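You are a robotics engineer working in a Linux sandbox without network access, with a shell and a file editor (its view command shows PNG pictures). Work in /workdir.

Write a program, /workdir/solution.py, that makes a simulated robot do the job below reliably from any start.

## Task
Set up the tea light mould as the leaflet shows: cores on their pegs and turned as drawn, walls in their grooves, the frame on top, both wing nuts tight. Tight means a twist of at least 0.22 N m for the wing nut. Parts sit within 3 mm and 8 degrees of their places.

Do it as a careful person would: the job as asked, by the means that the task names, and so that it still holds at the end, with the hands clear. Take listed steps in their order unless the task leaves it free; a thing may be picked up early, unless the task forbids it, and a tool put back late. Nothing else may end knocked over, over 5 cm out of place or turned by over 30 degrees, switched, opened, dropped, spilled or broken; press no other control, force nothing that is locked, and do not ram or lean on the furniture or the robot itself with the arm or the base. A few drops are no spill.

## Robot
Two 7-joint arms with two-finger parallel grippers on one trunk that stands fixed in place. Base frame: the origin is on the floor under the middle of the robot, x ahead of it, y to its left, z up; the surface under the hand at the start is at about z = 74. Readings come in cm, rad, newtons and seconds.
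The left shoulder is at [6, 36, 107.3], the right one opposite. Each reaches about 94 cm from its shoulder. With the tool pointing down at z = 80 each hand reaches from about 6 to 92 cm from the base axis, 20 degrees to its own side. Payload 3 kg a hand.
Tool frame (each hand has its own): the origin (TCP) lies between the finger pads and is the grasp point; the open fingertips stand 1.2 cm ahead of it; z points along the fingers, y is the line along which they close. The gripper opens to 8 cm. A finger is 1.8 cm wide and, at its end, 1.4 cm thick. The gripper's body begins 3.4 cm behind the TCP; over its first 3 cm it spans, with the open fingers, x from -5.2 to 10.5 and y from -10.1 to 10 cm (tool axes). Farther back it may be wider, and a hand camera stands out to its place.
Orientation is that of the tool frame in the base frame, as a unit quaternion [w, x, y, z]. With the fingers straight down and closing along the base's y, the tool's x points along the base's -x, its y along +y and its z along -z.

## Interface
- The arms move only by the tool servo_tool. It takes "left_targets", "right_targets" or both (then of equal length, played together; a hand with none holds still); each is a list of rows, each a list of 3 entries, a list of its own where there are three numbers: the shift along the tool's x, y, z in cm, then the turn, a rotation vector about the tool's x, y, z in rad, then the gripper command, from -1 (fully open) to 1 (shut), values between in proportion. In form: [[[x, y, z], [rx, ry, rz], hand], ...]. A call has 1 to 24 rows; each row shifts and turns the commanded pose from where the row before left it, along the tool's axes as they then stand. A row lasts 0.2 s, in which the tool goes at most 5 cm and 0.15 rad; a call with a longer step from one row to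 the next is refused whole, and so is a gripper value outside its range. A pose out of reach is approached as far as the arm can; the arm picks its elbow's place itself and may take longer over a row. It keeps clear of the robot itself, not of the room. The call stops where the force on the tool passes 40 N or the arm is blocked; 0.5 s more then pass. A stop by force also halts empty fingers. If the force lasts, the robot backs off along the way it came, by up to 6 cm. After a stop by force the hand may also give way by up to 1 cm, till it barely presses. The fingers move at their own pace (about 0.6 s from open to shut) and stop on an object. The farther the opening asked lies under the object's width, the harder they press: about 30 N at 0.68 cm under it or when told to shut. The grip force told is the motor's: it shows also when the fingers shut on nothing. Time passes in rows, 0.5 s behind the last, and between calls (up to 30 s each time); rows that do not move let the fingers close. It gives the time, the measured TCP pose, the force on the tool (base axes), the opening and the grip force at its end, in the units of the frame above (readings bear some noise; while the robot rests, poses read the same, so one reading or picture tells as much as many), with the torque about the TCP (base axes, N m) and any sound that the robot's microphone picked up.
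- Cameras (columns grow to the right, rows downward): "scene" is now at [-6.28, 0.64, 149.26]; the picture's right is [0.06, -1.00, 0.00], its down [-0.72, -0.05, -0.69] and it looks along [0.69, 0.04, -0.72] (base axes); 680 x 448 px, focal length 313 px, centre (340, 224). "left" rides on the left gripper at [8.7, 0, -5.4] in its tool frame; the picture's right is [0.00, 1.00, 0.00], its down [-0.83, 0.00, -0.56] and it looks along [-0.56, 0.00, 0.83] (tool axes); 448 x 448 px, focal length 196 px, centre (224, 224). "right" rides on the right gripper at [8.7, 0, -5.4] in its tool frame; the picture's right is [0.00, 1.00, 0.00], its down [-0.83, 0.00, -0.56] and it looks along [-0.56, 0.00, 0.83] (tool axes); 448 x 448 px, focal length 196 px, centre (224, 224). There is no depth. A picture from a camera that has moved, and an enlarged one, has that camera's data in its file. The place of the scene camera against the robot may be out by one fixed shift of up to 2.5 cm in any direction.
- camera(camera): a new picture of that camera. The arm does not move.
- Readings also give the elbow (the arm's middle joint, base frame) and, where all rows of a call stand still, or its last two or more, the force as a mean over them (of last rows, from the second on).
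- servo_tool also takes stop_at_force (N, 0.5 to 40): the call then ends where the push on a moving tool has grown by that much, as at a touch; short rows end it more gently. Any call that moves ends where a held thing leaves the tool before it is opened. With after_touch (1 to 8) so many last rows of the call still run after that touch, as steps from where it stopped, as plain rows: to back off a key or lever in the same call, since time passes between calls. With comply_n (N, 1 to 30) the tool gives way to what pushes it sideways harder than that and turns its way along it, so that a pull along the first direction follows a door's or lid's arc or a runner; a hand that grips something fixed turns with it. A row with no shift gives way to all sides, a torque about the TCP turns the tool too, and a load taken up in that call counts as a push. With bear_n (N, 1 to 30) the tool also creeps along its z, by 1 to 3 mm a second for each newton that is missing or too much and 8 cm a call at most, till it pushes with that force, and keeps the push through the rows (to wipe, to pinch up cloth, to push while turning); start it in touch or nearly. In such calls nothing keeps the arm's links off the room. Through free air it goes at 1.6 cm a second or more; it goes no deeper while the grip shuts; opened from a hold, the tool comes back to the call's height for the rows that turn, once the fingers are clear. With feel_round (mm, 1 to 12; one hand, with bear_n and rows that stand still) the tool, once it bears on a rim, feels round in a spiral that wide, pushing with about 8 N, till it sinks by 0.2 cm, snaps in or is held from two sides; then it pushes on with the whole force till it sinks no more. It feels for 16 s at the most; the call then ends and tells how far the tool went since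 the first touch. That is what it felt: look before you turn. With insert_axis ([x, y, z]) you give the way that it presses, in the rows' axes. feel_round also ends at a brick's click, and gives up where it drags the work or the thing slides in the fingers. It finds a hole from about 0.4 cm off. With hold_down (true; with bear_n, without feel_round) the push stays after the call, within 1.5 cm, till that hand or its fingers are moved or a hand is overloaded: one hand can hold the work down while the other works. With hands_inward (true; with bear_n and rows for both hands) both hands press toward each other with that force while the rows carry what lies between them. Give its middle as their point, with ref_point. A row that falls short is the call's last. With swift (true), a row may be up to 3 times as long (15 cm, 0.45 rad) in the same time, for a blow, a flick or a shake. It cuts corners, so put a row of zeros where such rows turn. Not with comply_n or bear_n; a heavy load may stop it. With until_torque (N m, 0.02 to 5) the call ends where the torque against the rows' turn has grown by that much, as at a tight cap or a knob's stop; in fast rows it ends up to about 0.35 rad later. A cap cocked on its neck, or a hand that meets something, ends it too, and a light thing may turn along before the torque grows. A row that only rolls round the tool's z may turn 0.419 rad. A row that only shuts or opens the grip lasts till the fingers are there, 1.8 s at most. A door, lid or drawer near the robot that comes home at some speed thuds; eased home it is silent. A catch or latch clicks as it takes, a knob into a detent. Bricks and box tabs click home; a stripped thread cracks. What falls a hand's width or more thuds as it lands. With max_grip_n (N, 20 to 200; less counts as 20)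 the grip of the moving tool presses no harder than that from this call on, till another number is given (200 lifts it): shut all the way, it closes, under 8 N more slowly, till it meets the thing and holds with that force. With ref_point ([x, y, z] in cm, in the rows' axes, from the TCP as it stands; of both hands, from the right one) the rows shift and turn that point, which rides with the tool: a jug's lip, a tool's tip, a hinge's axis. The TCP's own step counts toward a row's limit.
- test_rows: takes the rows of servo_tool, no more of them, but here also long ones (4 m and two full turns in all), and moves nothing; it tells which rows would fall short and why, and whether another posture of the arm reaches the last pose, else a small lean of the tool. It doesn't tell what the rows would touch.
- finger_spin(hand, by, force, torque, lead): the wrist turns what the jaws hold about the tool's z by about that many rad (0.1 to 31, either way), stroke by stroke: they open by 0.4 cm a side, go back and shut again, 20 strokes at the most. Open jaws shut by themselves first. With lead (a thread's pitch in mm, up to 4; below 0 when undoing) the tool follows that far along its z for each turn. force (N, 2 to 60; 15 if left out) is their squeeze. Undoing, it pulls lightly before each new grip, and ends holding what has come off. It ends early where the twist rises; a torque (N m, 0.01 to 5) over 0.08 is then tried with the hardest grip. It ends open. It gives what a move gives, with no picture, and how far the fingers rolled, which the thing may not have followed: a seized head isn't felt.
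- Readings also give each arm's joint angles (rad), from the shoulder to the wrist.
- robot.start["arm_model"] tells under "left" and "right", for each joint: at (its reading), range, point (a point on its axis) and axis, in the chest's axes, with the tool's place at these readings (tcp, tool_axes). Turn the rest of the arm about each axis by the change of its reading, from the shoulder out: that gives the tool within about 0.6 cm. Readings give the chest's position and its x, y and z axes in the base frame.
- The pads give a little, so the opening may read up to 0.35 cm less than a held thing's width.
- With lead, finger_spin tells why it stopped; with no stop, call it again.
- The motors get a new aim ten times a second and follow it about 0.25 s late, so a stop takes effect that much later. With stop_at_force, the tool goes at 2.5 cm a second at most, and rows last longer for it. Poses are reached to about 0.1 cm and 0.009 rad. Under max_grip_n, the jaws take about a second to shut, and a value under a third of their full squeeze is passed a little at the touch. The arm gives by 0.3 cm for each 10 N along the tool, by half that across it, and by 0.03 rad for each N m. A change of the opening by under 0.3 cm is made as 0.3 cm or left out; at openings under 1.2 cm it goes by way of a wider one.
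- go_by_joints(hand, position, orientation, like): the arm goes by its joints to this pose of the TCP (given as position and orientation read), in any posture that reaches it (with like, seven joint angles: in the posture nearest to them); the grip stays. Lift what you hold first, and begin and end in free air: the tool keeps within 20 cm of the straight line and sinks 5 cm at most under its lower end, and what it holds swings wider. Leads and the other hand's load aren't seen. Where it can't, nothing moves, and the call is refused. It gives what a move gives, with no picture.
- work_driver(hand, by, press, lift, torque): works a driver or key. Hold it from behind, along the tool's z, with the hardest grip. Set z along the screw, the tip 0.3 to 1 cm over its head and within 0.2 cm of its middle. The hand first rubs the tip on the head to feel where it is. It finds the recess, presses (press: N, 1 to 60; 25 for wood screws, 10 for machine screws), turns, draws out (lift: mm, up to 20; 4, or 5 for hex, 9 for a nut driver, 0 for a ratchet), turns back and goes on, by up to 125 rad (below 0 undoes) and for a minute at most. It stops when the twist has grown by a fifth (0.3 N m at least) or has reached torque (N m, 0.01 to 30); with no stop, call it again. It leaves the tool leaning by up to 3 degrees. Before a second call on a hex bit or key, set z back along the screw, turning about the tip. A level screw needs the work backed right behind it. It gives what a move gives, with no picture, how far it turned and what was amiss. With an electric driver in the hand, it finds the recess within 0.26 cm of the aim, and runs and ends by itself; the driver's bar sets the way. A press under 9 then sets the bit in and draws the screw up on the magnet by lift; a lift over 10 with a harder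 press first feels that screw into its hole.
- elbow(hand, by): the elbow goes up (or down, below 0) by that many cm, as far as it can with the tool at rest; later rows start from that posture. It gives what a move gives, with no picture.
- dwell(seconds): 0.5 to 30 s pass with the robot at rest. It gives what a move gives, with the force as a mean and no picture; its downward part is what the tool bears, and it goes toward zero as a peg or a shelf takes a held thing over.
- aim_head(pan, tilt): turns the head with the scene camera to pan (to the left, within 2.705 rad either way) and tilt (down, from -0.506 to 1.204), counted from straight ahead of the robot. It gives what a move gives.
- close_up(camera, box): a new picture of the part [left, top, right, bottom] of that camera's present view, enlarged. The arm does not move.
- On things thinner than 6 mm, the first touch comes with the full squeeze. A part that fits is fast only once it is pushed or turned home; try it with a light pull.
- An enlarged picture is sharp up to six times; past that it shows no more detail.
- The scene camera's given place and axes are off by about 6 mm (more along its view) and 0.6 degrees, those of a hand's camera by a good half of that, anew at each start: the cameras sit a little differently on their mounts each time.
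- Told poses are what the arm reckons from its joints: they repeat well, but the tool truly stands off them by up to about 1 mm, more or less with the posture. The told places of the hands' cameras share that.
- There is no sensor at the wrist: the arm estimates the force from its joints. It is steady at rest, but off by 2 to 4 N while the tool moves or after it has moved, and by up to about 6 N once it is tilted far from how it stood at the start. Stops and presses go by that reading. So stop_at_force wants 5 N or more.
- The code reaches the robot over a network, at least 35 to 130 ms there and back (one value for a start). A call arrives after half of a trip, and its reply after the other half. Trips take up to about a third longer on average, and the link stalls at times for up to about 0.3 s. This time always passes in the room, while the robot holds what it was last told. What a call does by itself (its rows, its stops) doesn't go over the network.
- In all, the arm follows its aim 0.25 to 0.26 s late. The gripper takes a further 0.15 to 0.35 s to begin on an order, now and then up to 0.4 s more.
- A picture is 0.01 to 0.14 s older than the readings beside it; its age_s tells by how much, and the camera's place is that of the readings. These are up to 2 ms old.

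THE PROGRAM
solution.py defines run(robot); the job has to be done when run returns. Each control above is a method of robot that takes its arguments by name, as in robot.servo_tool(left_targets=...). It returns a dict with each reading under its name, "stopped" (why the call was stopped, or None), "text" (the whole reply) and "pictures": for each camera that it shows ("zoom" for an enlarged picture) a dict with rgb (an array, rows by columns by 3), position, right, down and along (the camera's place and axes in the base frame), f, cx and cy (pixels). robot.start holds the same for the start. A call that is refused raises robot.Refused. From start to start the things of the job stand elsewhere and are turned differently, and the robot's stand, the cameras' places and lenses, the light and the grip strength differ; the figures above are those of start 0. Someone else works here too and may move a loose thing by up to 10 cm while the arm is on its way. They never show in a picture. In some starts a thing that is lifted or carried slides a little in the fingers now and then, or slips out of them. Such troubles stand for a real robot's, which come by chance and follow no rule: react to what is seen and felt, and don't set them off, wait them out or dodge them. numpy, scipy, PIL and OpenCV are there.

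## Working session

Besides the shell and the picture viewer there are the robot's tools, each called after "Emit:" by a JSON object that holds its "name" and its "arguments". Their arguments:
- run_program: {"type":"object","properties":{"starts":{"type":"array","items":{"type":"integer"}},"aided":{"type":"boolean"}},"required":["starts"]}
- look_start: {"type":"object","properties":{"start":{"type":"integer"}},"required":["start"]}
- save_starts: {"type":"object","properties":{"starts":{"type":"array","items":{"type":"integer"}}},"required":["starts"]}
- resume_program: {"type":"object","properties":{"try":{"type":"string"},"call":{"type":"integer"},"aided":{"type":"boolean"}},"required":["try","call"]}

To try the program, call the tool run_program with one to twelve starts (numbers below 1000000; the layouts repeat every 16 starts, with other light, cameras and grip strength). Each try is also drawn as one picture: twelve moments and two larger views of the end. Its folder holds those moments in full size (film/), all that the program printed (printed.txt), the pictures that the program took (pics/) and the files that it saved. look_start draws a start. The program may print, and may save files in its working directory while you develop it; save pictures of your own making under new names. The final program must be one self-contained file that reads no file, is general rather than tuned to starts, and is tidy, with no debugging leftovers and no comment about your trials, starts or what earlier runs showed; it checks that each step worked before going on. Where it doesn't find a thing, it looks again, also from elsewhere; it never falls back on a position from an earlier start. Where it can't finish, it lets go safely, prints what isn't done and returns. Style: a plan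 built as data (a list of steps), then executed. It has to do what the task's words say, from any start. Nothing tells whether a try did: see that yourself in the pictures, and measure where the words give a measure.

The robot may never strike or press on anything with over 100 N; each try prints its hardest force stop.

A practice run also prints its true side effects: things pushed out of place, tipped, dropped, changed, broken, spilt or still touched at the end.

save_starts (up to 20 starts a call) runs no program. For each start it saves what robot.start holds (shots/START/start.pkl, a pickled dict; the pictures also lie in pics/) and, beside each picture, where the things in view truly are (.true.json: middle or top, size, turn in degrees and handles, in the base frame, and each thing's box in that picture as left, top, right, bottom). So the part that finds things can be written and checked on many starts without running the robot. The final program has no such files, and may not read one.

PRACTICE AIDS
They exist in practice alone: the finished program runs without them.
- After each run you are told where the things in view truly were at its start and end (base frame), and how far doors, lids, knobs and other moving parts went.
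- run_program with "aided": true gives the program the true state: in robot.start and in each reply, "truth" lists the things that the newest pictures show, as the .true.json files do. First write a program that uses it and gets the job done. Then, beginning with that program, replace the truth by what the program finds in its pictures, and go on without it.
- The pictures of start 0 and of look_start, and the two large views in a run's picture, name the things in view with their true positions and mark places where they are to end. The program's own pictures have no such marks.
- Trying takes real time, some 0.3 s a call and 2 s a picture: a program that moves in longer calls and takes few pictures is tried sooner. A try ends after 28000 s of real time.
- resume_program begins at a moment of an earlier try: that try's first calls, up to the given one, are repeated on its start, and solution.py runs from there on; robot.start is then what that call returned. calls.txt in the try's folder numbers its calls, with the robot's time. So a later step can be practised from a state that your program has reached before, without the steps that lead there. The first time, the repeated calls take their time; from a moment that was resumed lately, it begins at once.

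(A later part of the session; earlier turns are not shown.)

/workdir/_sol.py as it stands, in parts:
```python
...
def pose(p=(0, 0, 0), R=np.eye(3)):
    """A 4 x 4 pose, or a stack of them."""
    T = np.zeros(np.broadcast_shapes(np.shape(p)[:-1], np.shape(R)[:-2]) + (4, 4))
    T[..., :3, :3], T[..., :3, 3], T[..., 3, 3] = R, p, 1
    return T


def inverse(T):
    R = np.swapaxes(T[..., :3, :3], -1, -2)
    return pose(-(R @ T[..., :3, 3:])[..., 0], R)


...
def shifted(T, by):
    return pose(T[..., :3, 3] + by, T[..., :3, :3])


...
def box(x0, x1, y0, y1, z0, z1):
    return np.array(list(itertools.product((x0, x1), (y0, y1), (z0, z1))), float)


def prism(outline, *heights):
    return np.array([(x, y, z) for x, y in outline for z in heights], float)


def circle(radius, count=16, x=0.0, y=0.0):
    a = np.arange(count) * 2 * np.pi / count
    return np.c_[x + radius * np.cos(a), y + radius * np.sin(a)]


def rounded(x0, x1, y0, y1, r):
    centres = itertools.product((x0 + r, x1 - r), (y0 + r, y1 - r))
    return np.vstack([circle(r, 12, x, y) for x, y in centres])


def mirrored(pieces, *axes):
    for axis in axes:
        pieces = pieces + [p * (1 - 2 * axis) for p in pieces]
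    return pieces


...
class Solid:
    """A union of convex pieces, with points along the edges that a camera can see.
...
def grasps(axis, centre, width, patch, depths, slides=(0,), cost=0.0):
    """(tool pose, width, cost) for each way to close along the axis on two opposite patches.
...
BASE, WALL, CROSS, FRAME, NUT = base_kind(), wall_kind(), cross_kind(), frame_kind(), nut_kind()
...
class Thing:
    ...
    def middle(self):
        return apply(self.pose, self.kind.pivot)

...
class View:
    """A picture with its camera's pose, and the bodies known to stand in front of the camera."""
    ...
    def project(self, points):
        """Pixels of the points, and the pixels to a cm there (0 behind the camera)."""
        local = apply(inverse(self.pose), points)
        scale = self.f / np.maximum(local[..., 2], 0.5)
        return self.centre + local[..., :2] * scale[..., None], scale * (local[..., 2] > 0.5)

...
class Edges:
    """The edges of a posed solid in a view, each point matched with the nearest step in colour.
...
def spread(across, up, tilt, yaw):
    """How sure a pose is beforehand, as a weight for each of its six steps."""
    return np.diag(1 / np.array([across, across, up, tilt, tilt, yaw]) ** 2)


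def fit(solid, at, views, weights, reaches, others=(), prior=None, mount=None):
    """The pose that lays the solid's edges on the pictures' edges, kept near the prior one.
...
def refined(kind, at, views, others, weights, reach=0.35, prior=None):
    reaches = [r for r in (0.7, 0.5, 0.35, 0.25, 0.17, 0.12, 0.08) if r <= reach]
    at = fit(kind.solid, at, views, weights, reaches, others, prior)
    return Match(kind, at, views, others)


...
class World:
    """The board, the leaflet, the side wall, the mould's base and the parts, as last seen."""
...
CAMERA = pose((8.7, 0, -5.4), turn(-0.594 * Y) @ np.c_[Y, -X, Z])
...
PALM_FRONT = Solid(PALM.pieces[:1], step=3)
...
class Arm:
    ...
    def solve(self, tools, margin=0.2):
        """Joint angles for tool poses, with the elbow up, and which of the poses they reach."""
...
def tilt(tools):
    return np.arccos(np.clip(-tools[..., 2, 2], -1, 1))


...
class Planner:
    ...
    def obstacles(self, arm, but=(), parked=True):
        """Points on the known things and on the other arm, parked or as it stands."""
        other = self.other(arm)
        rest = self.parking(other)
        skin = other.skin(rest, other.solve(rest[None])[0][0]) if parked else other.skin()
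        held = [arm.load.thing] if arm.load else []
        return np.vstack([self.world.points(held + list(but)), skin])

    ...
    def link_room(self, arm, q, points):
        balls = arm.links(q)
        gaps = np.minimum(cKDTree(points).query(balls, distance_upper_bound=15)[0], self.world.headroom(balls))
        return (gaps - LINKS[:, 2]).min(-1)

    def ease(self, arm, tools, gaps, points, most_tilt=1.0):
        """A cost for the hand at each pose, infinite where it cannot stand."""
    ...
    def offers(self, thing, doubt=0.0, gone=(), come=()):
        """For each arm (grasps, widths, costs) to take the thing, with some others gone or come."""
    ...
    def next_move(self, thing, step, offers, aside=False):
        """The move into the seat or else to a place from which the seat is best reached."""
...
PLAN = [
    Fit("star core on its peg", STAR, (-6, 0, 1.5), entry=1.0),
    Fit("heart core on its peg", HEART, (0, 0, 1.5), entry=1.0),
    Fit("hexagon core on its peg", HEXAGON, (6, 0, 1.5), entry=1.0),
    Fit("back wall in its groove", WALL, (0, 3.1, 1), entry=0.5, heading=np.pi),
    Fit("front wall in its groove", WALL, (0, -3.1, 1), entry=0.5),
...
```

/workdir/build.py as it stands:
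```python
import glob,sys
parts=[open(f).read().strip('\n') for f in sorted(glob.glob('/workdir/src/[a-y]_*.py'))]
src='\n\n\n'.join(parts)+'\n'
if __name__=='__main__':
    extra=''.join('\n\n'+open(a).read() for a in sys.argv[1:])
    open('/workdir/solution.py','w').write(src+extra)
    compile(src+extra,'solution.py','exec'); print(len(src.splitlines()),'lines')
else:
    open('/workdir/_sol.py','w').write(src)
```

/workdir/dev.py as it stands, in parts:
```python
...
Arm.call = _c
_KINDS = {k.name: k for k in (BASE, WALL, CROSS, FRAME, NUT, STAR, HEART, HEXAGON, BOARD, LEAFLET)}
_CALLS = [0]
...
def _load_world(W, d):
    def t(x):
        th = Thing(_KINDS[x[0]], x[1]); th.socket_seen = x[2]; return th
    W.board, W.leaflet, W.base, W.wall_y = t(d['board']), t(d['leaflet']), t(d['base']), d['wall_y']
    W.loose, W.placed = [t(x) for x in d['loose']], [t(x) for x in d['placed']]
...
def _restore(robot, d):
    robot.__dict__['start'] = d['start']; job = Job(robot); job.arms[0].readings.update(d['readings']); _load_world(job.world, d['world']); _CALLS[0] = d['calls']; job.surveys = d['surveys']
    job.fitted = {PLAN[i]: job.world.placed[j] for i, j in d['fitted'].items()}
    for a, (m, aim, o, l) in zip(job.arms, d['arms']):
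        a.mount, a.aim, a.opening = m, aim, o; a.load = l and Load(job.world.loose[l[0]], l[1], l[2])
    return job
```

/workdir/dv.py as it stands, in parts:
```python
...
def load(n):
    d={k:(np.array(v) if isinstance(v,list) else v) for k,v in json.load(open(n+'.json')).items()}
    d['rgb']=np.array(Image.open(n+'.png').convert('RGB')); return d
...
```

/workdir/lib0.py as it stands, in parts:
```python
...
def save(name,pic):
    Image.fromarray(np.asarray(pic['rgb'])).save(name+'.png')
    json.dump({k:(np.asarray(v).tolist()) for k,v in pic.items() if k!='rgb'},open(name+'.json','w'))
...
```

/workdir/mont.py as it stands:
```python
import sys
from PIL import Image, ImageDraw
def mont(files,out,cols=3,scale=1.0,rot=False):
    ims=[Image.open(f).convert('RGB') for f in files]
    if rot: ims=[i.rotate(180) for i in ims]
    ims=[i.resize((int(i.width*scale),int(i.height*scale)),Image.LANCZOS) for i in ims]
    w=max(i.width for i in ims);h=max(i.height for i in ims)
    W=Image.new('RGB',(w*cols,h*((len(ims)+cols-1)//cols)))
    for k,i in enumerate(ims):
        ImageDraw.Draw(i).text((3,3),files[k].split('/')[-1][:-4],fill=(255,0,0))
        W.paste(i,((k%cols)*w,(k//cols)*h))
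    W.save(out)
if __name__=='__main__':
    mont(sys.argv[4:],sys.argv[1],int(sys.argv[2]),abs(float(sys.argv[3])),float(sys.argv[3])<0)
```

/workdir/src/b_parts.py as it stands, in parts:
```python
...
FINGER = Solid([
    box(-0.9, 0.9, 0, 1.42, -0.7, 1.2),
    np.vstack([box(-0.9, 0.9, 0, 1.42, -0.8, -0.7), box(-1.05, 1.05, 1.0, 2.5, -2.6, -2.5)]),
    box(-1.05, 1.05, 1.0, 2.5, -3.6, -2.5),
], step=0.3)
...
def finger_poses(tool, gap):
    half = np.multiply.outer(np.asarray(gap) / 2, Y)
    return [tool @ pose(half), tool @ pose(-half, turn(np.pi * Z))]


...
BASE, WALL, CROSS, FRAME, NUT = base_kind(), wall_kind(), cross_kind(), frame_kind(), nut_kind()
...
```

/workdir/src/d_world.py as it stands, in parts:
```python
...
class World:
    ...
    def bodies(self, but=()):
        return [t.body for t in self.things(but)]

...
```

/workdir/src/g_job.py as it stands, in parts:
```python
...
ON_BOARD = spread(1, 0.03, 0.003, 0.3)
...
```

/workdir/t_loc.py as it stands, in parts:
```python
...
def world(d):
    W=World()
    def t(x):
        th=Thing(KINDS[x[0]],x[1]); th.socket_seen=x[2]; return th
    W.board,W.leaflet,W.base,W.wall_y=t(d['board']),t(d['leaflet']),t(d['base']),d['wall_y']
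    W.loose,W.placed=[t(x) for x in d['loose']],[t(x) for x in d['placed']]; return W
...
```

Emit:
{"name": "resume_program", "arguments": {"try": "023_start4", "call": 278, "aided": true}}

```text
start 4: the program ran to its end; ended at 1130 s after 279 calls; force stops 0; side effects: none; picture: runs/024_start4/film.png
truly, at the start (base frame, cm): mould base middle [60.3, 8.6, 78.8], turned -88.0 degrees; star core middle [69.1, -29.5, 76.1], turned 158.0 degrees; heart core middle [76.4, 16.1, 76.1], turned -68.0 degrees; hexagon core middle [41.5, -7.2, 75.3], turned 91.0 degrees; grooved wall middle [67.3, 27.5, 77.0], turned 173.0 degrees; grooved wall middle [47.0, -27.5, 77.0], turned -92.0 degrees; cross wall middle [55.2, 34.0, 76.8], turned -16.0 degrees; cross wall middle [68.7, 18.5, 76.8], turned -143.0 degrees; cross wall middle [80.0, -15.0, 76.5], turned -114.0 degrees; cross wall middle [58.9, -17.2, 76.8], turned -170.0 degrees; clamp frame middle [48.5, 8.2, 75.3], turned -88.0 degrees; wing nut middle [68.3, 9.7, 75.5], turned 58.0 degrees; wing nut middle [63.3, -14.5, 75.5], turned 4.0 degrees; work board middle [60.3, 8.6, 74.4], turned -88.0 degrees
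truly, at the end (base frame, cm): mould base middle [60.3, 8.6, 78.8], turned -88.0 degrees; star core middle [60.2, 14.6, 77.7], turned -87.0 degrees; heart core middle [60.3, 8.5, 77.7], turned -88.0 degrees; hexagon core middle [60.5, 2.6, 77.7], turned 92.0 degrees; grooved wall middle [63.4, 8.7, 78.1], turned 92.0 degrees; grooved wall middle [57.1, 8.5, 78.1], turned -88.0 degrees; cross wall middle [59.9, 17.6, 78.4], turned 92.0 degrees; cross wall middle [60.1, 11.6, 78.4], turned 92.0 degrees; cross wall middle [60.6, -0.4, 78.4], turned -87.0 degrees; cross wall middle [60.4, 5.6, 78.4], turned -88.0 degrees; clamp frame middle [60.2, 8.5, 80.9], turned -88.0 degrees; wing nut middle [59.5, 21.1, 83.2], turned -148.0 degrees; wing nut middle [48.9, -13.1, 75.5], turned -90.0 degrees; work board middle [60.3, 8.6, 74.4], turned -88.0 degrees; mould leaflet middle [94.8, 18.3, 87.3], turned -99.0 degrees
```

```bash
cd /workdir && grep -v "_tr_\|inspect" runs/024_start4/log.txt | cut -c1-170; grep -A13 "insert" runs/024_start4/log.txt | grep inspect | tail -11; awk '/STEP frame/{f=1} f' runs/024_start4/log.txt | grep _tr_ | cut -c1-120
```

```text
 359 STEP second cross wall in its grooves cp 278
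 372     o001_loc_cross e0.72 c0.83 [68.65 18.47 76.74] moved [0.11 0.   0.01] up [-0.01 -0.    1.  ] off level 0.06
 373   move cross wall left cost 3.8 w1.00 tilt 0>0 home grasp [0.  0.  3.4]
 379   gap 0.95 33.4 [0.5, 0.4, 1.5]
 381   move cross wall left cost 3.7 w0.95 tilt 0>1 home grasp [-0.01  0.1   3.43]
 403 insert 0 0 left -0.03 [0.1, 0.1, 1.6]
 411 STEP third cross wall in its grooves cp 311
 421     o009_loc_cross e0.82 c0.89 [ 59.02 -17.26  76.71] moved [ 0.05 -0.01 -0.09] up [-0.01  0.    1.  ] off level 0.10
 423   move cross wall right cost 4.2 w1.00 tilt 0>0 home grasp [0.  0.  3.4]
 428   gap 0.91 33.2 [0.1, 0.0, 1.0]
 431   move cross wall right cost 4.2 w0.91 tilt 0>1 home grasp [-0.19 -0.03  3.44]
 450 insert 0 0 left -0.02 [-0.4, 0.3, 1.2]
 457 STEP first cross wall in its grooves cp 343
 466     o017_loc_cross e0.87 c0.97 [55.22 33.99 76.72] moved [ 0.11  0.01 -0.08] up [-0.01  0.    1.  ] off level 0.09
 468   move cross wall left cost 5.4 w1.00 tilt 0>0 home grasp [0.   0.   4.45]
 472   gap 0.91 34.6 [0.4, 0.9, 0.7]
 474   move cross wall left cost 3.8 w0.91 tilt 0>1 home grasp [0.09 0.08 4.51]
 501 insert 0 0 left 0.04 [0.8, 0.1, 0.3]
 509 STEP fourth cross wall in its grooves cp 377
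 519     o025_loc_cross e0.79 c0.84 [ 80.08 -15.07  76.4 ] moved [ 0.21 -0.1  -0.35] up [-0.09  0.17  0.98] off level 1.04
 520   move cross wall right cost 6.6 w1.00 tilt 7>15 home grasp [0.   1.43 4.23]
 527   gap 0.91 33.5 [1.3, 0.7, 0.6]
 530   move cross wall right cost 5.1 w0.91 tilt 7>15 home grasp [-0.03  1.44  4.13]
 546 insert 0 0 left -0.03 [0.3, 0.3, 0.9]
 554 STEP frame on top cp 410
 561     o033_loc_clamp e0.85 c0.63 [48.6   8.2  75.23] moved [ 0.17  0.21 -0.59] up [-0. -0.  1.] off level 0.09
 561   move clamp frame left cost 7.4 w1.20 tilt 0>0 home grasp [0.  3.1 1.3]
 571   gap 1.18 33.2 [-0.9, -0.8, 2.1]
 574   move clamp frame left cost 1.3 w1.18 tilt 0>0 home grasp [-0.06  3.13  1.39]
 591 insert 0 0 left -0.03 [-0.1, 1.9, 2.7]
 601 STEP first wing nut on its stud cp 442
 607     o041_loc_wing e0.79 c0.61 [68.07 39.19 75.67] moved [ 0.01  0.39 -0.16] up [0.   0.01 1.  ] off level 0.17
 608   move wing nut left cost 0.1 w3.72 tilt 0>0 home grasp [0.  0.  1.7]
 617   gbj left [ 0.75  0.86 -0.86  1.88  0.88  0.83  0.87] [-0.04  0.59 -0.02  1.93  0.01  0.62  1.4 ] [-0.03  0.59 -0.02  1.94  0.01  0.61  1.39]
 617 TROUBLE the wing nut is not where it was
 640 parts wing(63.3,-14.6) wing(83.3,6.0)
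 652     o043_loc_wing e0.68 c0.69 [ 63.41 -14.52  75.44] moved [ 0.1   0.07 -0.08] up [-0.05  1.    0.03] off level 0.23
 675   move wing nut right cost 25.8 w3.72 tilt 3>0 [ 51.22 -16.36  75.55] grasp [0.   0.88 2.1 ]
 691   gap 3.65 31.6 [-0.4, -0.2, 2.0]
 716   move wing nut right cost 21.8 w3.65 tilt 3>2 [ 50.02 -12.96  75.55] grasp [-0.09  0.84  2.14]
 749     o047_loc_wing e0.70 c0.71 [ 49.1  -13.14  75.4 ] moved [ 0.11 -0.18 -0.14] up [-0.29  0.96 -0.03] off level 0.25
 749 TROUBLE the wing nut cannot be taken as it lies
 761     o048_loc_wing e0.18 c0.98 [83.69  3.66 75.14] moved [ 0.43 -2.39  0.43] up [ 0.39 -0.52  0.76] off level 1.51
 761 TROUBLE the wing nut is not where it was
 786 parts wing(49.1,-13.1) wing(83.1,6.0)
 802     o049_loc_wing e0.26 c0.55 [83.04  5.75 74.69] moved [-0.03 -0.21 -0.07] up [0.41 0.91 0.04] off level 0.43
 802 TROUBLE the wing nut is not where it was
 826 parts wing(49.1,-13.1) wing(68.2,38.8)
 841     o050_loc_wing e0.68 c0.63 [68.34 38.88 75.67] moved [ 0.1   0.03 -0.11] up [ 0.02 -0.02  1.  ] off level 0.20
 842   move wing nut left cost 0.4 w3.72 tilt 1>0 home grasp [0. 0. 2.]
 851   gap 3.69 31.5 [0.0, 0.7, 0.1]
 854   move wing nut left cost 0.0 w3.69 tilt 1>0 home grasp [0.05 0.06 1.91]
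 869 insert 0 0 left -0.15 [1.4, 0.7, 5.5]
 878 END cp 557
 877   inspect star core on i e0.33 [-0.11 -0.    0.01] 0.17
 877   inspect heart core on  e0.24 [ 0.02 -0.02 -0.04] 0.10
 878   inspect hexagon core o e0.14 [ 0.    0.01 -0.02] 0.06
 878   inspect back wall in i e0.50 [-0.09  0.1   0.19] 0.53
 878   inspect front wall in  e0.51 [-0.04 -0.03  0.06] 0.19
 878   inspect second cross w e0.44 [ 0.04 -0.22  1.22] 1.27
 878   inspect third cross wa e0.28 [-0.03  0.27  1.42] 1.46
 878   inspect first cross wa e0.37 [ 0.03 -0.06  1.46] 1.47
 878   inspect fourth cross w e0.26 [0.07 0.12 1.56] 1.61
 878   inspect frame on top e0.27 [-0.12 -0.02 -0.05] 0.21
 878   inspect first wing nut e0.33 [-0.01 -0.05 -0.1 ] 1.16
 567     o034_tr_clamp e0.85 c0.81 [-0.19  0.04 -0.  ] [-0.1  0.  -0.6]
 574     o035_tr_clamp e0.89 c0.81 [ 0.03  0.06 -0.09] [-0.  -0.  -0.1]
 578     o036_tr_clamp e0.90 c0.91 [ 0.02 -0.03 -0.02] [ 0.  -0.  -0.1]
 578     o037_tr_mould e0.66 c0.39 [ 0.08  0.   -0.  ] [-0.  -0.  -1.2]
 582     o038_tr_clamp e0.89 c0.92 [0.02 0.01 0.04] [ 0.1 -0.1  0. ]
 582     o039_tr_mould e0.80 c0.81 [-0.29  0.04  0.  ] [0.  0.  0.5]
 600     o040_tr_mould e0.83 c0.85 [-0.02  0.03 -0.01] [ 0. -0.  0.]
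 617     o042_tr_wing e0.47 c0.21 [ 0.15 -0.31 -0.  ] [-0.   0.  -0.9]
 688     o044_tr_wing e0.82 c0.59 [-0.04  0.01 -0.  ] [ 0.1 -0.   0.4]
 693     o045_tr_wing e0.59 c0.47 [0.09 0.07 0.05] [ 1.1  0.9 -0.9]
 736     o046_tr_wing e0.69 c0.70 [0.01 0.13 0.  ] [ 1.   1.9 -0.8]
 847     o051_tr_wing e0.84 c0.45 [-0.04  0.12  0.  ] [-0.1  0.   0.6]
 854     o052_tr_wing e0.88 c0.37 [ 0.06 -0.01  0.09] [-2.4  0.4  0.1]
 861     o053_tr_wing e0.90 c0.59 [ 0.09  0.02 -0.01] [-0.2  0.2  0.1]
 861     o054_tr_mould e0.85 c0.98 [-0.01 -0.06 -0.01] [-0.  -0.1  0.1]
 864     o055_tr_wing e0.89 c0.59 [-0.03  0.04 -0.05] [-0.1  0.2 -0. ]
 864     o056_tr_mould e0.78 c0.98 [-0.   -0.06 -0.01] [-0.1  0.1  0.1]
 877     o057_tr_mould e0.63 c0.59 [-0.01  0.01 -0.  ] [-0.   0.   0.1]
```

```bash
cd /workdir && R=runs/024_start4; python3 mont.py pics/a.png 3 0.95 $R/o053_tr_wing.jpg $R/o055_tr_wing.jpg $R/o042_tr_wing.jpg; python3 mont.py pics/b.png 1 1.4 $R/o057_tr_mould.jpg; python3 -c "
from PIL import Image
a=Image.open('pics/a.png');b=Image.open('pics/b.png');o=Image.new('RGB',(max(a.width,b.width),a.height+b.height));o.paste(a,(0,0));o.paste(b,(0,a.height));o.save('pics/a.png')"
```

```text
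(no output)
```

View /workdir/pics/a.png

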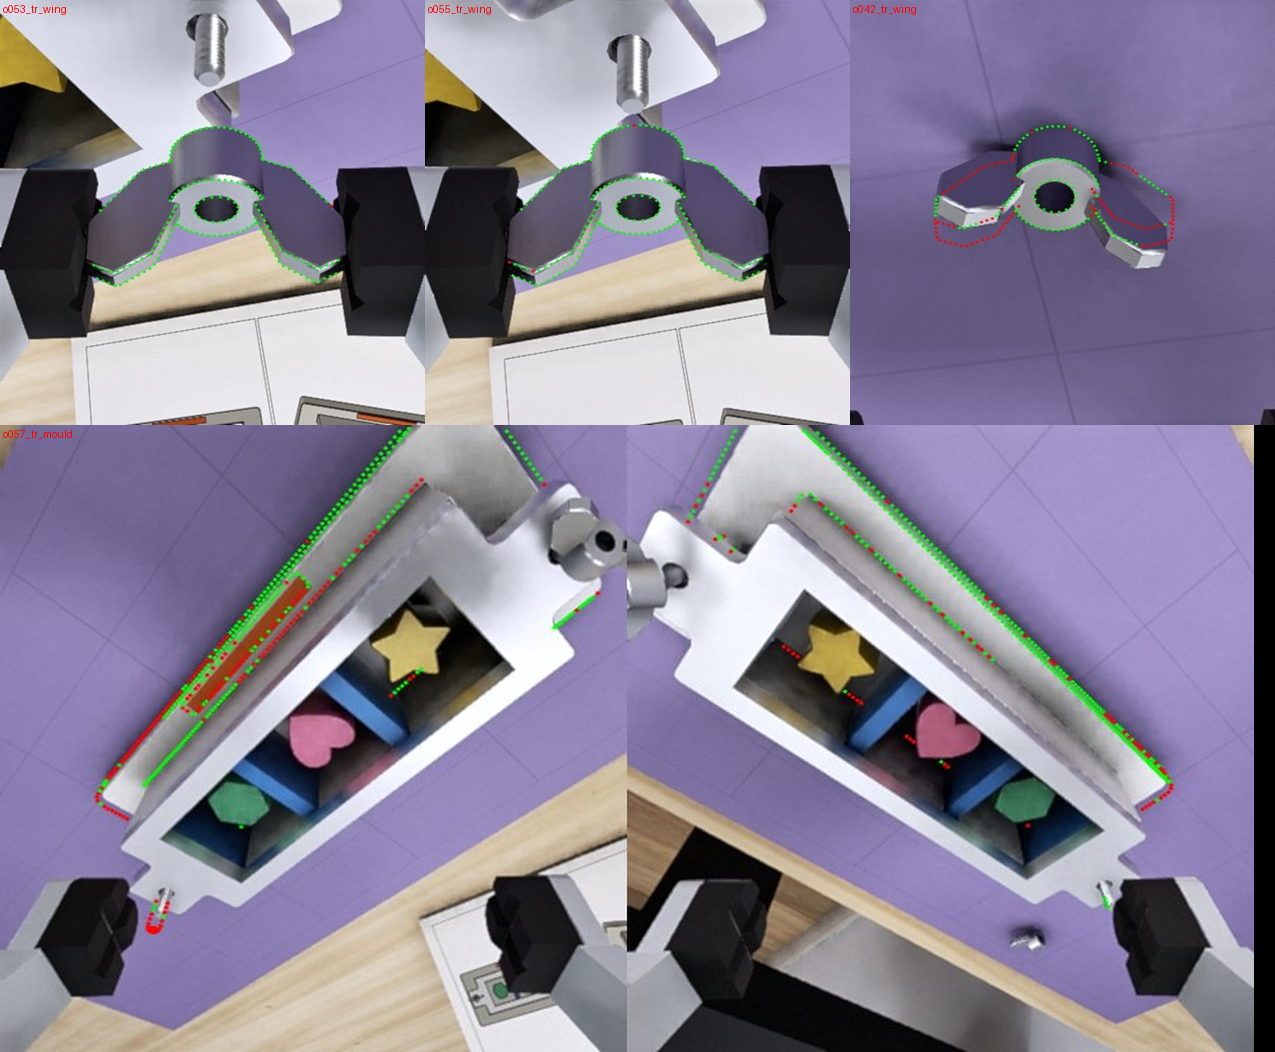

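```bash
cd /workdir && R=runs/024_start4; ls $R/film; python3 -c "
from PIL import Image
a=Image.open('$R/film.png');print(a.size);w,h=a.size;a.crop((0,int(h*0.55),w,h)).save('pics/a.png')"; grep -n "finger_spin" -B12 -A8 runs/013_start3/solution.py | tail -45; tail -22 runs/013_start3/printed.txt | cut -c1-220
```

```text
00_0s.png
01_48s.png
02_73s.png
03_145s.png
04_206s.png
05_260s.png
06_363s.png
07_459s.png
08_634s.png
09_891s.png
10_1010s.png
11_1130s.png
(1280, 1000)
82-    b.go(h,p2-5*R2[:,2],R2); b.go(h,[45,22,90],DOWN)
83-    r=robot.camera(camera=h); print(truth(r,'wing nut'))
84-    n=min(truth(r,'wing nut'),key=lambda t:np.linalg.norm(np.array(t['centre'])-on))
85-    c=np.array(n['centre']); save('up',zbox(b,h,c,4))
86-    R=Rz(np.radians((n["yaw"]+90+135)%180-135))@DOWN
87-    p=np.array([c[0],c[1],74.8+1.7])
88-    b.go(h,p+[0,0,6],R); b.go(h,p,R,stop_at_force=6); grip(b,h,1); save('held2',zbox(b,h,c,4))
89-    b.go(h,p+[0,0,12],R)
90-    s=np.array([54.8,14.9,82.8])
91-    b.go(h,s+[0,0,1.7+4],DOWN); b.go(h,s+[0,0,1.7+.5],DOWN); save('over',zbox(b,h,s,3)); show(b,h,'over')
92-    b.go(h,s+[0,0,1.7-1],DOWN,stop_at_force=5,step=0.1); show(b,h,'touch'); save('touch',zbox(b,h,s,3))
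93-    for i in range(3):
94:        b.last=robot.finger_spin(hand=h,by=6.28,lead=1.0,torque=0.3); show(b,h,'spin'); print(b.last['text'][:200]); save(f'spin{i}',zbox(b,h,s,3))
95-        print(truth(robot.camera(camera=h),'wing nut'))
left_mean force: [-0.54, 1.04, -1.11]
left_ft_torque: [-0.06, -0.08, -0.07]
l
[{'name': 'wing nut', 'centre': [54.8, 15.0, 83.0], 'size': [3.8, 1.5, 2.1], 'yaw': 91.0, 'tilt': 0, 'foot_top_z': [82.0, 84.1]}, {'name': 'wing nut', 'centre': [57.9, -17.5, 75.5], 'size': [3.8, 1.5, 2.1], 'yaw': -121.0
spin [54.79, 15.04, 84.4] F [-0.5, 1.0, -0.8] T [-0.06, -0.2, -0.16] gap 5.58 0.0 j7 -2.295 None
time: 99.2
left_position: [54.79, 15.04, 84.4]
left_orientation: [-0.002, 1.0, 0.006, 0.003]
left_force: [-0.5, 1.0, -0.8]
left_mean force: [-0.51, 0.82, -0.89]
left_ft_torque: [-0.06, -0.2, -0.16]
le
[{'name': 'wing nut', 'centre': [54.8, 15.1, 82.9], 'size': [3.8, 1.5, 2.1], 'yaw': 91.0, 'tilt': 0, 'foot_top_z': [81.9, 84.0]}, {'name': 'wing nut', 'centre': [57.9, -17.5, 75.5], 'size': [3.8, 1.5, 2.1], 'yaw': -121.0
spin [54.75, 15.04, 84.33] F [0.5, 0.4, -0.7] T [0.01, 0.1, -0.04] gap 5.58 0.1 j7 -2.306 None
time: 130.0
left_position: [54.75, 15.04, 84.33]
left_orientation: [-0.003, 1.0, 0.011, 0.003]
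left_force: [0.5, 0.4, -0.7]
left_mean force: [0.57, 0.56, -0.65]
left_ft_torque: [0.01, 0.1, -0.04]
left
[{'name': 'wing nut', 'centre': [54.7, 15.0, 82.8], 'size': [3.8, 1.5, 2.1], 'yaw': 91.0, 'tilt': 0, 'foot_top_z': [81.8, 83.9]}, {'name': 'wing nut', 'centre': [57.9, -17.5, 75.5], 'size': [3.8, 1.5, 2.1], 'yaw': -121.0
```

View /workdir/pics/a.png

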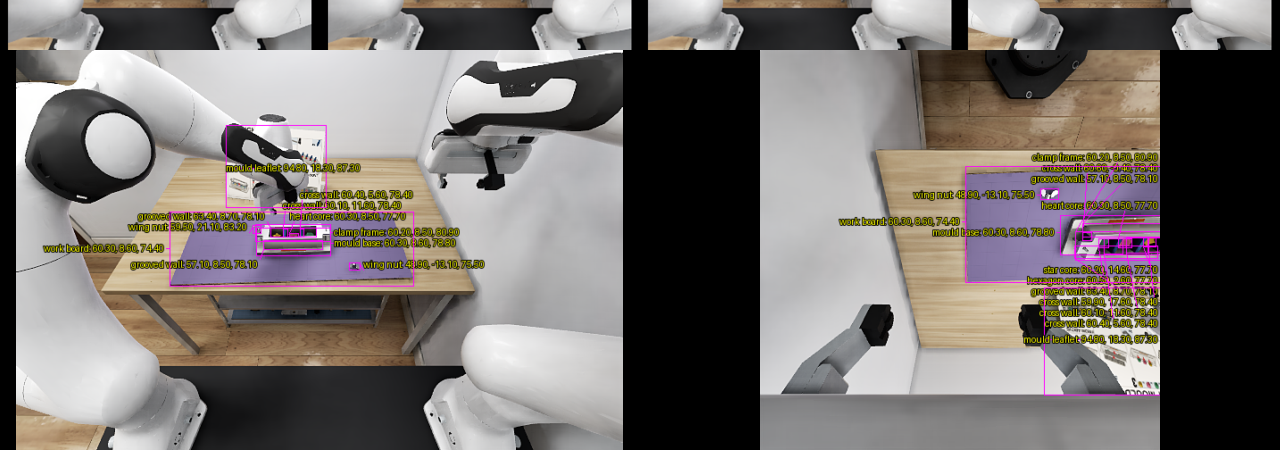

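```bash
cd /workdir && cat > off.py <<'E'
import build, pickle, numpy as np, glob, json, sys, time, os
src=open('/workdir/_sol.py').read()
exec(src)
_d=open('/workdir/dev.py').read()
exec(_d[_d.index('_KINDS ='):])
from PIL import Image
np.set_printoptions(precision=2,suppress=True,linewidth=200)
def note(*a): print(*a)
class _R: pass
def job_at(f):
    d=pickle.load(open(f,'rb')); return _restore(_R(),d)
def unslim(vs):
    out=[]
    for d in vs:
        v=View.__new__(View); v.__dict__.update(d); v.rgb=v.rgb.astype(np.float32); v.bodies=[(globals()[s],T) for s,T in v.bodies]; v.drawn={}; out.append(v)
    return out
def shot(f):
    d=pickle.load(open(f,'rb')); W=World(); _load_world(W,d['world']); return _KINDS[d['kind']],d['at'],unslim(d['views']),W
def overlay(kind,at,views,others=()):
    ims=[]
    for v in views:
        im=v.rgb.astype(np.uint8).copy(); e=Edges(v,kind.solid,at,0.1,others); uv=v.project(e.p)[0]
        for (a,b),s in zip(uv,e.support): cv2.circle(im,(int(a*16),int(b*16)),14,(0,255,0) if s>.5 else (255,0,0),-1,cv2.LINE_AA,4)
        ims.append(cv2.resize(im,(448,448)))
    return np.hstack(ims)
E
cat > t1.py <<'E'
exec(open('off.py').read())
j=job_at('runs/023_start1/cp204.pkl'); P=j.planner
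t=[t for t in j.world.loose if t.kind is WALL and t.middle[1]>0][0]
arm=j.arms[0]; tools=t.pose@WALL.grasps; k=np.flatnonzero((tilt(tools)<0.3)&(WALL.widths<2)&(np.abs(WALL.grasps[:,0,3])<0.1))[:6]
q,ok=arm.solve(tools[k]); print(np.c_[q,ok]); print(arm.solve(shifted(tools[k],5*Z))[1]); print(P.link_room(arm,q,P.obstacles(arm,[t])))
print(P.ease(arm,tools[k],2.2,P.obstacles(arm,[t])))
j=job_at('runs/024_start4/cp557.pkl'); P=j.planner
t=[t for t in j.world.loose if t.kind is NUT][0]; print(t.middle,t.pose[2,:3], [R[2] for R in NUT.rests])
o=P.offers(t)
for a in j.arms:
    c=o[a][2]; k=np.argsort(c)[:60]; print(a.side,np.isfinite(c).sum()); 
    g=NUT.grasps[np.isfinite(c)]; print(np.unique(np.degrees(np.arccos(-g[:,2,2])).round()))
t0=time.time(); m=P.next_move(t,PLAN[11],o); print(m.cost,time.time()-t0)
E
python3 t1.py
```

```text
[[-0.14  0.14 -0.09  2.89  0.11  0.12 -1.26  1.  ]
 [-0.14  0.14 -0.09  2.89  0.11  0.12  1.88  0.  ]
 [-0.15  0.15 -0.08  2.89  0.12  0.1  -1.27  1.  ]
 [-0.15  0.15 -0.08  2.89  0.12  0.1   1.87  1.  ]
 [-0.17  0.18 -0.06  2.88  0.13  0.08 -1.28  1.  ]
 [-0.17  0.18 -0.06  2.88  0.13  0.08  1.86  1.  ]]
[ True False  True False  True False]
[18.   18.   17.65 17.65 16.9  16.9 ]
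[1.41  inf 1.4   inf 1.37  inf]
[ 49.1  -13.14  75.4 ] [-0.29  0.96 -0.03] [array([0., 0., 1.]), array([0.26, 0.97, 0.  ]), array([0., 1., 0.]), array([ 0.26, -0.97,  0.  ]), array([-0.  , -0.88, -0.48]), array([ 0.,  0., -1.])]
left 0
[]
right 0
[]
inf 5.245208740234375e-05
```

```bash
cd /workdir && cat > t_dims.py <<'E'
exec(open('off.py').read())
def base(P):
    L,Wd,H,S,y0,y1,xe,sx,st,ph,pw,bv,s0,s1,sl=[P[k] for k in 'L Wd H S y0 y1 xe sx st ph pw bv s0 s1 sl'.split()]
    plate = rounded(-L, L, -Wd, Wd, P['r'])
    end = np.vstack([plate[plate[:, 0] > 0], [(xe, Wd), (xe, -Wd)]])
    stud = np.vstack([prism(circle(0.3, 16, sx), 1.4, st - 0.18), prism(circle(0.21, 16, sx), st)])
    peg = np.vstack([box(-pw, pw, -pw, pw, 1.4, ph-0.2), box(-pw+.05, pw-.05, -pw+.05, pw-.05, 1.5, ph)])
    pieces = [prism(plate, 0, S), box(-12.5, 12.5, -y0, y0, 0.9, H)]
    pieces += mirrored([box(-12.5, 12.5, y1, Wd, 0.1, H)], Y)
    pieces += mirrored([prism(end, 0.1, H), stud], X) + [peg + x * X for x in (-6, 0, 6)]
    stripe = prism([(-sl, -s0), (sl, -s0), (sl, -s1), (-sl, -s1)], H)
    return Solid(pieces, [(stripe, Z)], bevel=bv)
sets=[]
for R,cpn in (('runs/023_start4',None),('runs/023_start1',None)):
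    cpf=sorted(glob.glob(R+'/cp*.pkl'),key=lambda f:int(f.split('cp')[-1][:-4]))[0]
    j=job_at(cpf); zs=sorted(glob.glob(R+'/pics/*zoom.png'))[:16]
    for arm,fs in ((j.arms[1],zs[:8]),(j.arms[0],zs[8:])):
        vs=[]
        for f in fs:
            d=json.load(open(f[:-4]+'.json')); d['rgb']=np.array(Image.open(f).convert('RGB')); v=View(d,arm.cast,arm.mount); T=v.told@inverse(CAMERA)
            v.bodies=[(PALM_FRONT,T)]+[(FINGER,F) for F in finger_poses(T,8)]; vs.append(v)
        sets.append([vs,j.world.base.pose,arm.mount,j.world.bodies([j.world.base])])
def score(P,keep=False):
    S=base(P); tot=[]
    for s in sets:
        vs,at,mount,oth=s
        for v in vs: v.pose=v.told@mount
        a,m=fit(S,at,vs,ON_BOARD,(0.12,0.08),oth,shifted(at,(74.8-at[2,3])*Z),mount)
        if keep: s[1],s[2]=a,m
        tot.append(np.concatenate([Edges(v,S,a,0.08,oth).support for v in vs]).mean())
    return np.mean(tot)
P=dict(L=13.5,Wd=5.4,H=1.6,S=1.1,y0=2.435,y1=3.766,xe=10.585,sx=11.9,st=8.0,ph=2.6,pw=0.4,bv=0.05,s0=4.3,s1=5.12,sl=4.5,r=0.6)
score(P,True); best=score(P,True); print(best,flush=True)
for k,d in (('H',.05),('bv',.03),('S',.08),('y0',.03),('y1',.03),('xe',.04),('ph',.08),('pw',.03),('s0',.03),('s1',.03),('sl',.04),('sx',.03),('r',.15),('Wd',.03),('L',.03)):
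    a,b=score(dict(P,**{k:P[k]-d})),score(dict(P,**{k:P[k]+d}))
    off=np.clip(d*(a-b)/(2*min(a-2*best+b,-1e-5)),-1.5*d,1.5*d); print(k,P[k],'%.4f %.4f %.4f -> %.3f'%(a,best,b,P[k]+off),flush=True)
E
timeout 560 python3 t_dims.py
```

```text
0.8073402427976011
H 1.6 0.9029 0.8073 0.8782 -> 1.525
bv 0.05 0.8861 0.8073 0.8886 -> 0.095
S 1.1 0.8966 0.8073 0.8960 -> 0.980
y0 2.435 0.8598 0.8073 0.8898 -> 2.480
y1 3.766 0.8741 0.8073 0.8798 -> 3.811
xe 10.585 0.8945 0.8073 0.8940 -> 10.525
ph 2.6 0.8879 0.8073 0.8930 -> 2.720
pw 0.4 0.8842 0.8073 0.8893 -> 0.445
s0 4.3 0.8889 0.8073 0.8934 -> 4.345
s1 5.12 0.8970 0.8073 0.8879 -> 5.075
sl 4.5 0.8948 0.8073 0.8963 -> 4.560
sx 11.9 0.8887 0.8073 0.9012 -> 11.945
r 0.6 0.8982 0.8073 0.8924 -> 0.375
Wd 5.4 0.9097 0.8073 0.8597 -> 5.355
L 13.5 0.8946 0.8073 0.8925 -> 13.455
```

```bash
cd /workdir && sed -i 's/a,m=fit(S,at,vs,ON_BOARD,(0.12,0.08),oth/a,m=fit(S,at,vs,ON_BOARD,(0.35,0.25,0.17,0.12,0.08,0.08) if keep else (0.12,0.08,0.08),oth/; s/^score(P,True); best=score(P,True)/score(P,True); score(P,True); print([s[1][:3,3] for s in sets]); best=score(P)/' t_dims.py && timeout 570 python3 t_dims.py
```

```text
[array([60.37,  8.54, 74.83]), array([60.22,  8.58, 74.78]), array([51.21, 10.  , 74.88]), array([51.32, 10.  , 74.9 ])]
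0.9067030802532219
H 1.6 0.9112 0.9067 0.8992 -> 1.525
bv 0.05 0.9014 0.9067 0.8979 -> 0.046
S 1.1 0.9064 0.9067 0.9068 -> 1.159
y0 2.435 0.8724 0.9067 0.9028 -> 2.447
y1 3.766 0.8896 0.9067 0.8910 -> 3.767
xe 10.585 0.9052 0.9067 0.9037 -> 10.578
ph 2.6 0.8980 0.9067 0.9015 -> 2.610
pw 0.4 0.8954 0.9067 0.9007 -> 0.405
s0 4.3 0.9006 0.9067 0.9030 -> 4.304
s1 5.12 0.9067 0.9067 0.8992 -> 5.105
sl 4.5 0.9055 0.9067 0.9059 -> 4.504
sx 11.9 0.8961 0.9067 0.9116 -> 11.941
r 0.6 0.9070 0.9067 0.9034 -> 0.511
Wd 5.4 0.9171 0.9067 0.8765 -> 5.369
L 13.5 0.9050 0.9067 0.9042 -> 13.497
```

```bash
cd /workdir && cat > t_dims2.py <<'E'
exec(open('off.py').read())
R='runs/024_start4/'
def frame(P):
    W,yi,xi,xb,L,tw,hr,sx,bv,h=[P[k] for k in 'W yi xi xb L tw hr sx bv h'.split()]
    end = rounded(0, xb, -W, W, P['r']); end = np.vstack([end[end[:, 0] > 1], [(xi, W), (xi, -W)]])
    pieces = mirrored([box(-10, 10, yi, W, 0, h)], Y)
    pieces += mirrored([prism(end, 0, h), prism(rounded(8.7, L, -tw, tw, P['r']), 0, h)], X)
    holes = [(prism(circle(hr, 12, x), z), n) for x in (-sx, sx) for z, n in ((0, -Z), (h, Z))]
    return Solid(pieces, holes, bevel=bv)
def wall(P):
    t,g,w,L,bv=[P[k] for k in 't g w L bv'.split()]
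    cuts = [-L] + [x + side for x in (-9, -3, 3, 9) for side in (-w, w)] + [L]
    return Solid([box(-L, L, -t, g, 0, 4.5)]+[box(a, b, -t, t, 0, 4.5) for a, b in zip(cuts[::2], cuts[1::2])], bevel=bv)
def run(build,P,sets,steps,w):
    def score(P,keep=False):
        S=build(P); tot=[]
        for s in sets:
            vs,at,oth=s; a=fit(S,at,vs,w,(0.25,0.17,0.12,0.08) if keep else (0.08,0.08),oth)
            if keep: s[1]=a
            E=[Edges(v,S,a,0.08,oth) for v in vs]
            tot.append(np.concatenate([e.found*np.exp(-(e.miss/0.04)**2) for e in E]).mean())
        return np.mean(tot)
    score(P,True); best=score(P); print(best)
    for k,d in steps:
        a,b=score(dict(P,**{k:P[k]-d})),score(dict(P,**{k:P[k]+d}))
        off=np.clip(d*(a-b)/(2*min(a-2*best+b,-1e-5)),-1.5*d,1.5*d); print(k,P[k],'%.4f %.4f %.4f -> %.3f'%(a,best,b,P[k]+off),flush=True)
sets=[]
for f in sorted(glob.glob(R+'o03[3-8]*clamp.pkl')):
    k,at,vs,W=shot(f); sets.append([vs,refined(FRAME,at,vs,(),spread(1,1,.1,.1),0.7).pose,()])
run(frame,dict(W=3.7,yi=2.5,xi=8.5,xb=10.5,L=13.2,tw=1.65,hr=.43,sx=11.95,bv=.05,h=1.0,r=.3),sets,(('W',.03),('yi',.03),('xi',.04),('xb',.04),('L',.04),('tw',.04),('hr',.03),('sx',.04),('bv',.03),('r',.15)),spread(.3,.1,.02,.02))
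sets=[]
for f in sorted(glob.glob(R+'o0[012]*mould.pkl'))[:7]:
    k,at,vs,W=shot(f)
    for t in W.placed:
        if t.kind is WALL: sets.append([vs,t.pose,[b for b in W.bodies([t])]])
run(wall,dict(t=.6,g=.2,w=.575,L=10.5,bv=.04),sets,(('t',.03),('g',.04),('w',.03),('L',.04),('bv',.03)),spread(.1,.05,.02,.02))
E
timeout 570 python3 t_dims2.py
```

```text
0.8143879407934748
W 3.7 0.8398 0.8144 0.7560 -> 3.662
yi 2.5 0.7343 0.8144 0.8273 -> 2.521
xi 8.5 0.8109 0.8144 0.8162 -> 8.560
xb 10.5 0.8138 0.8144 0.8089 -> 10.484
L 13.2 0.8082 0.8144 0.8118 -> 13.208
tw 1.65 0.8066 0.8144 0.8140 -> 1.668
hr 0.43 0.8120 0.8144 0.8096 -> 0.425
sx 11.95 0.8125 0.8144 0.8120 -> 11.947
bv 0.05 0.7689 0.8144 0.7894 -> 0.054
r 0.3 0.8075 0.8144 0.8129 -> 0.348
0.82434097765955
t 0.6 0.7950 0.8243 0.7800 -> 0.597
g 0.2 0.8221 0.8243 0.8190 -> 0.192
w 0.575 0.8540 0.8243 0.8021 -> 0.530
L 10.5 0.8177 0.8243 0.8207 -> 10.506
bv 0.04 0.8082 0.8243 0.8240 -> 0.054
```

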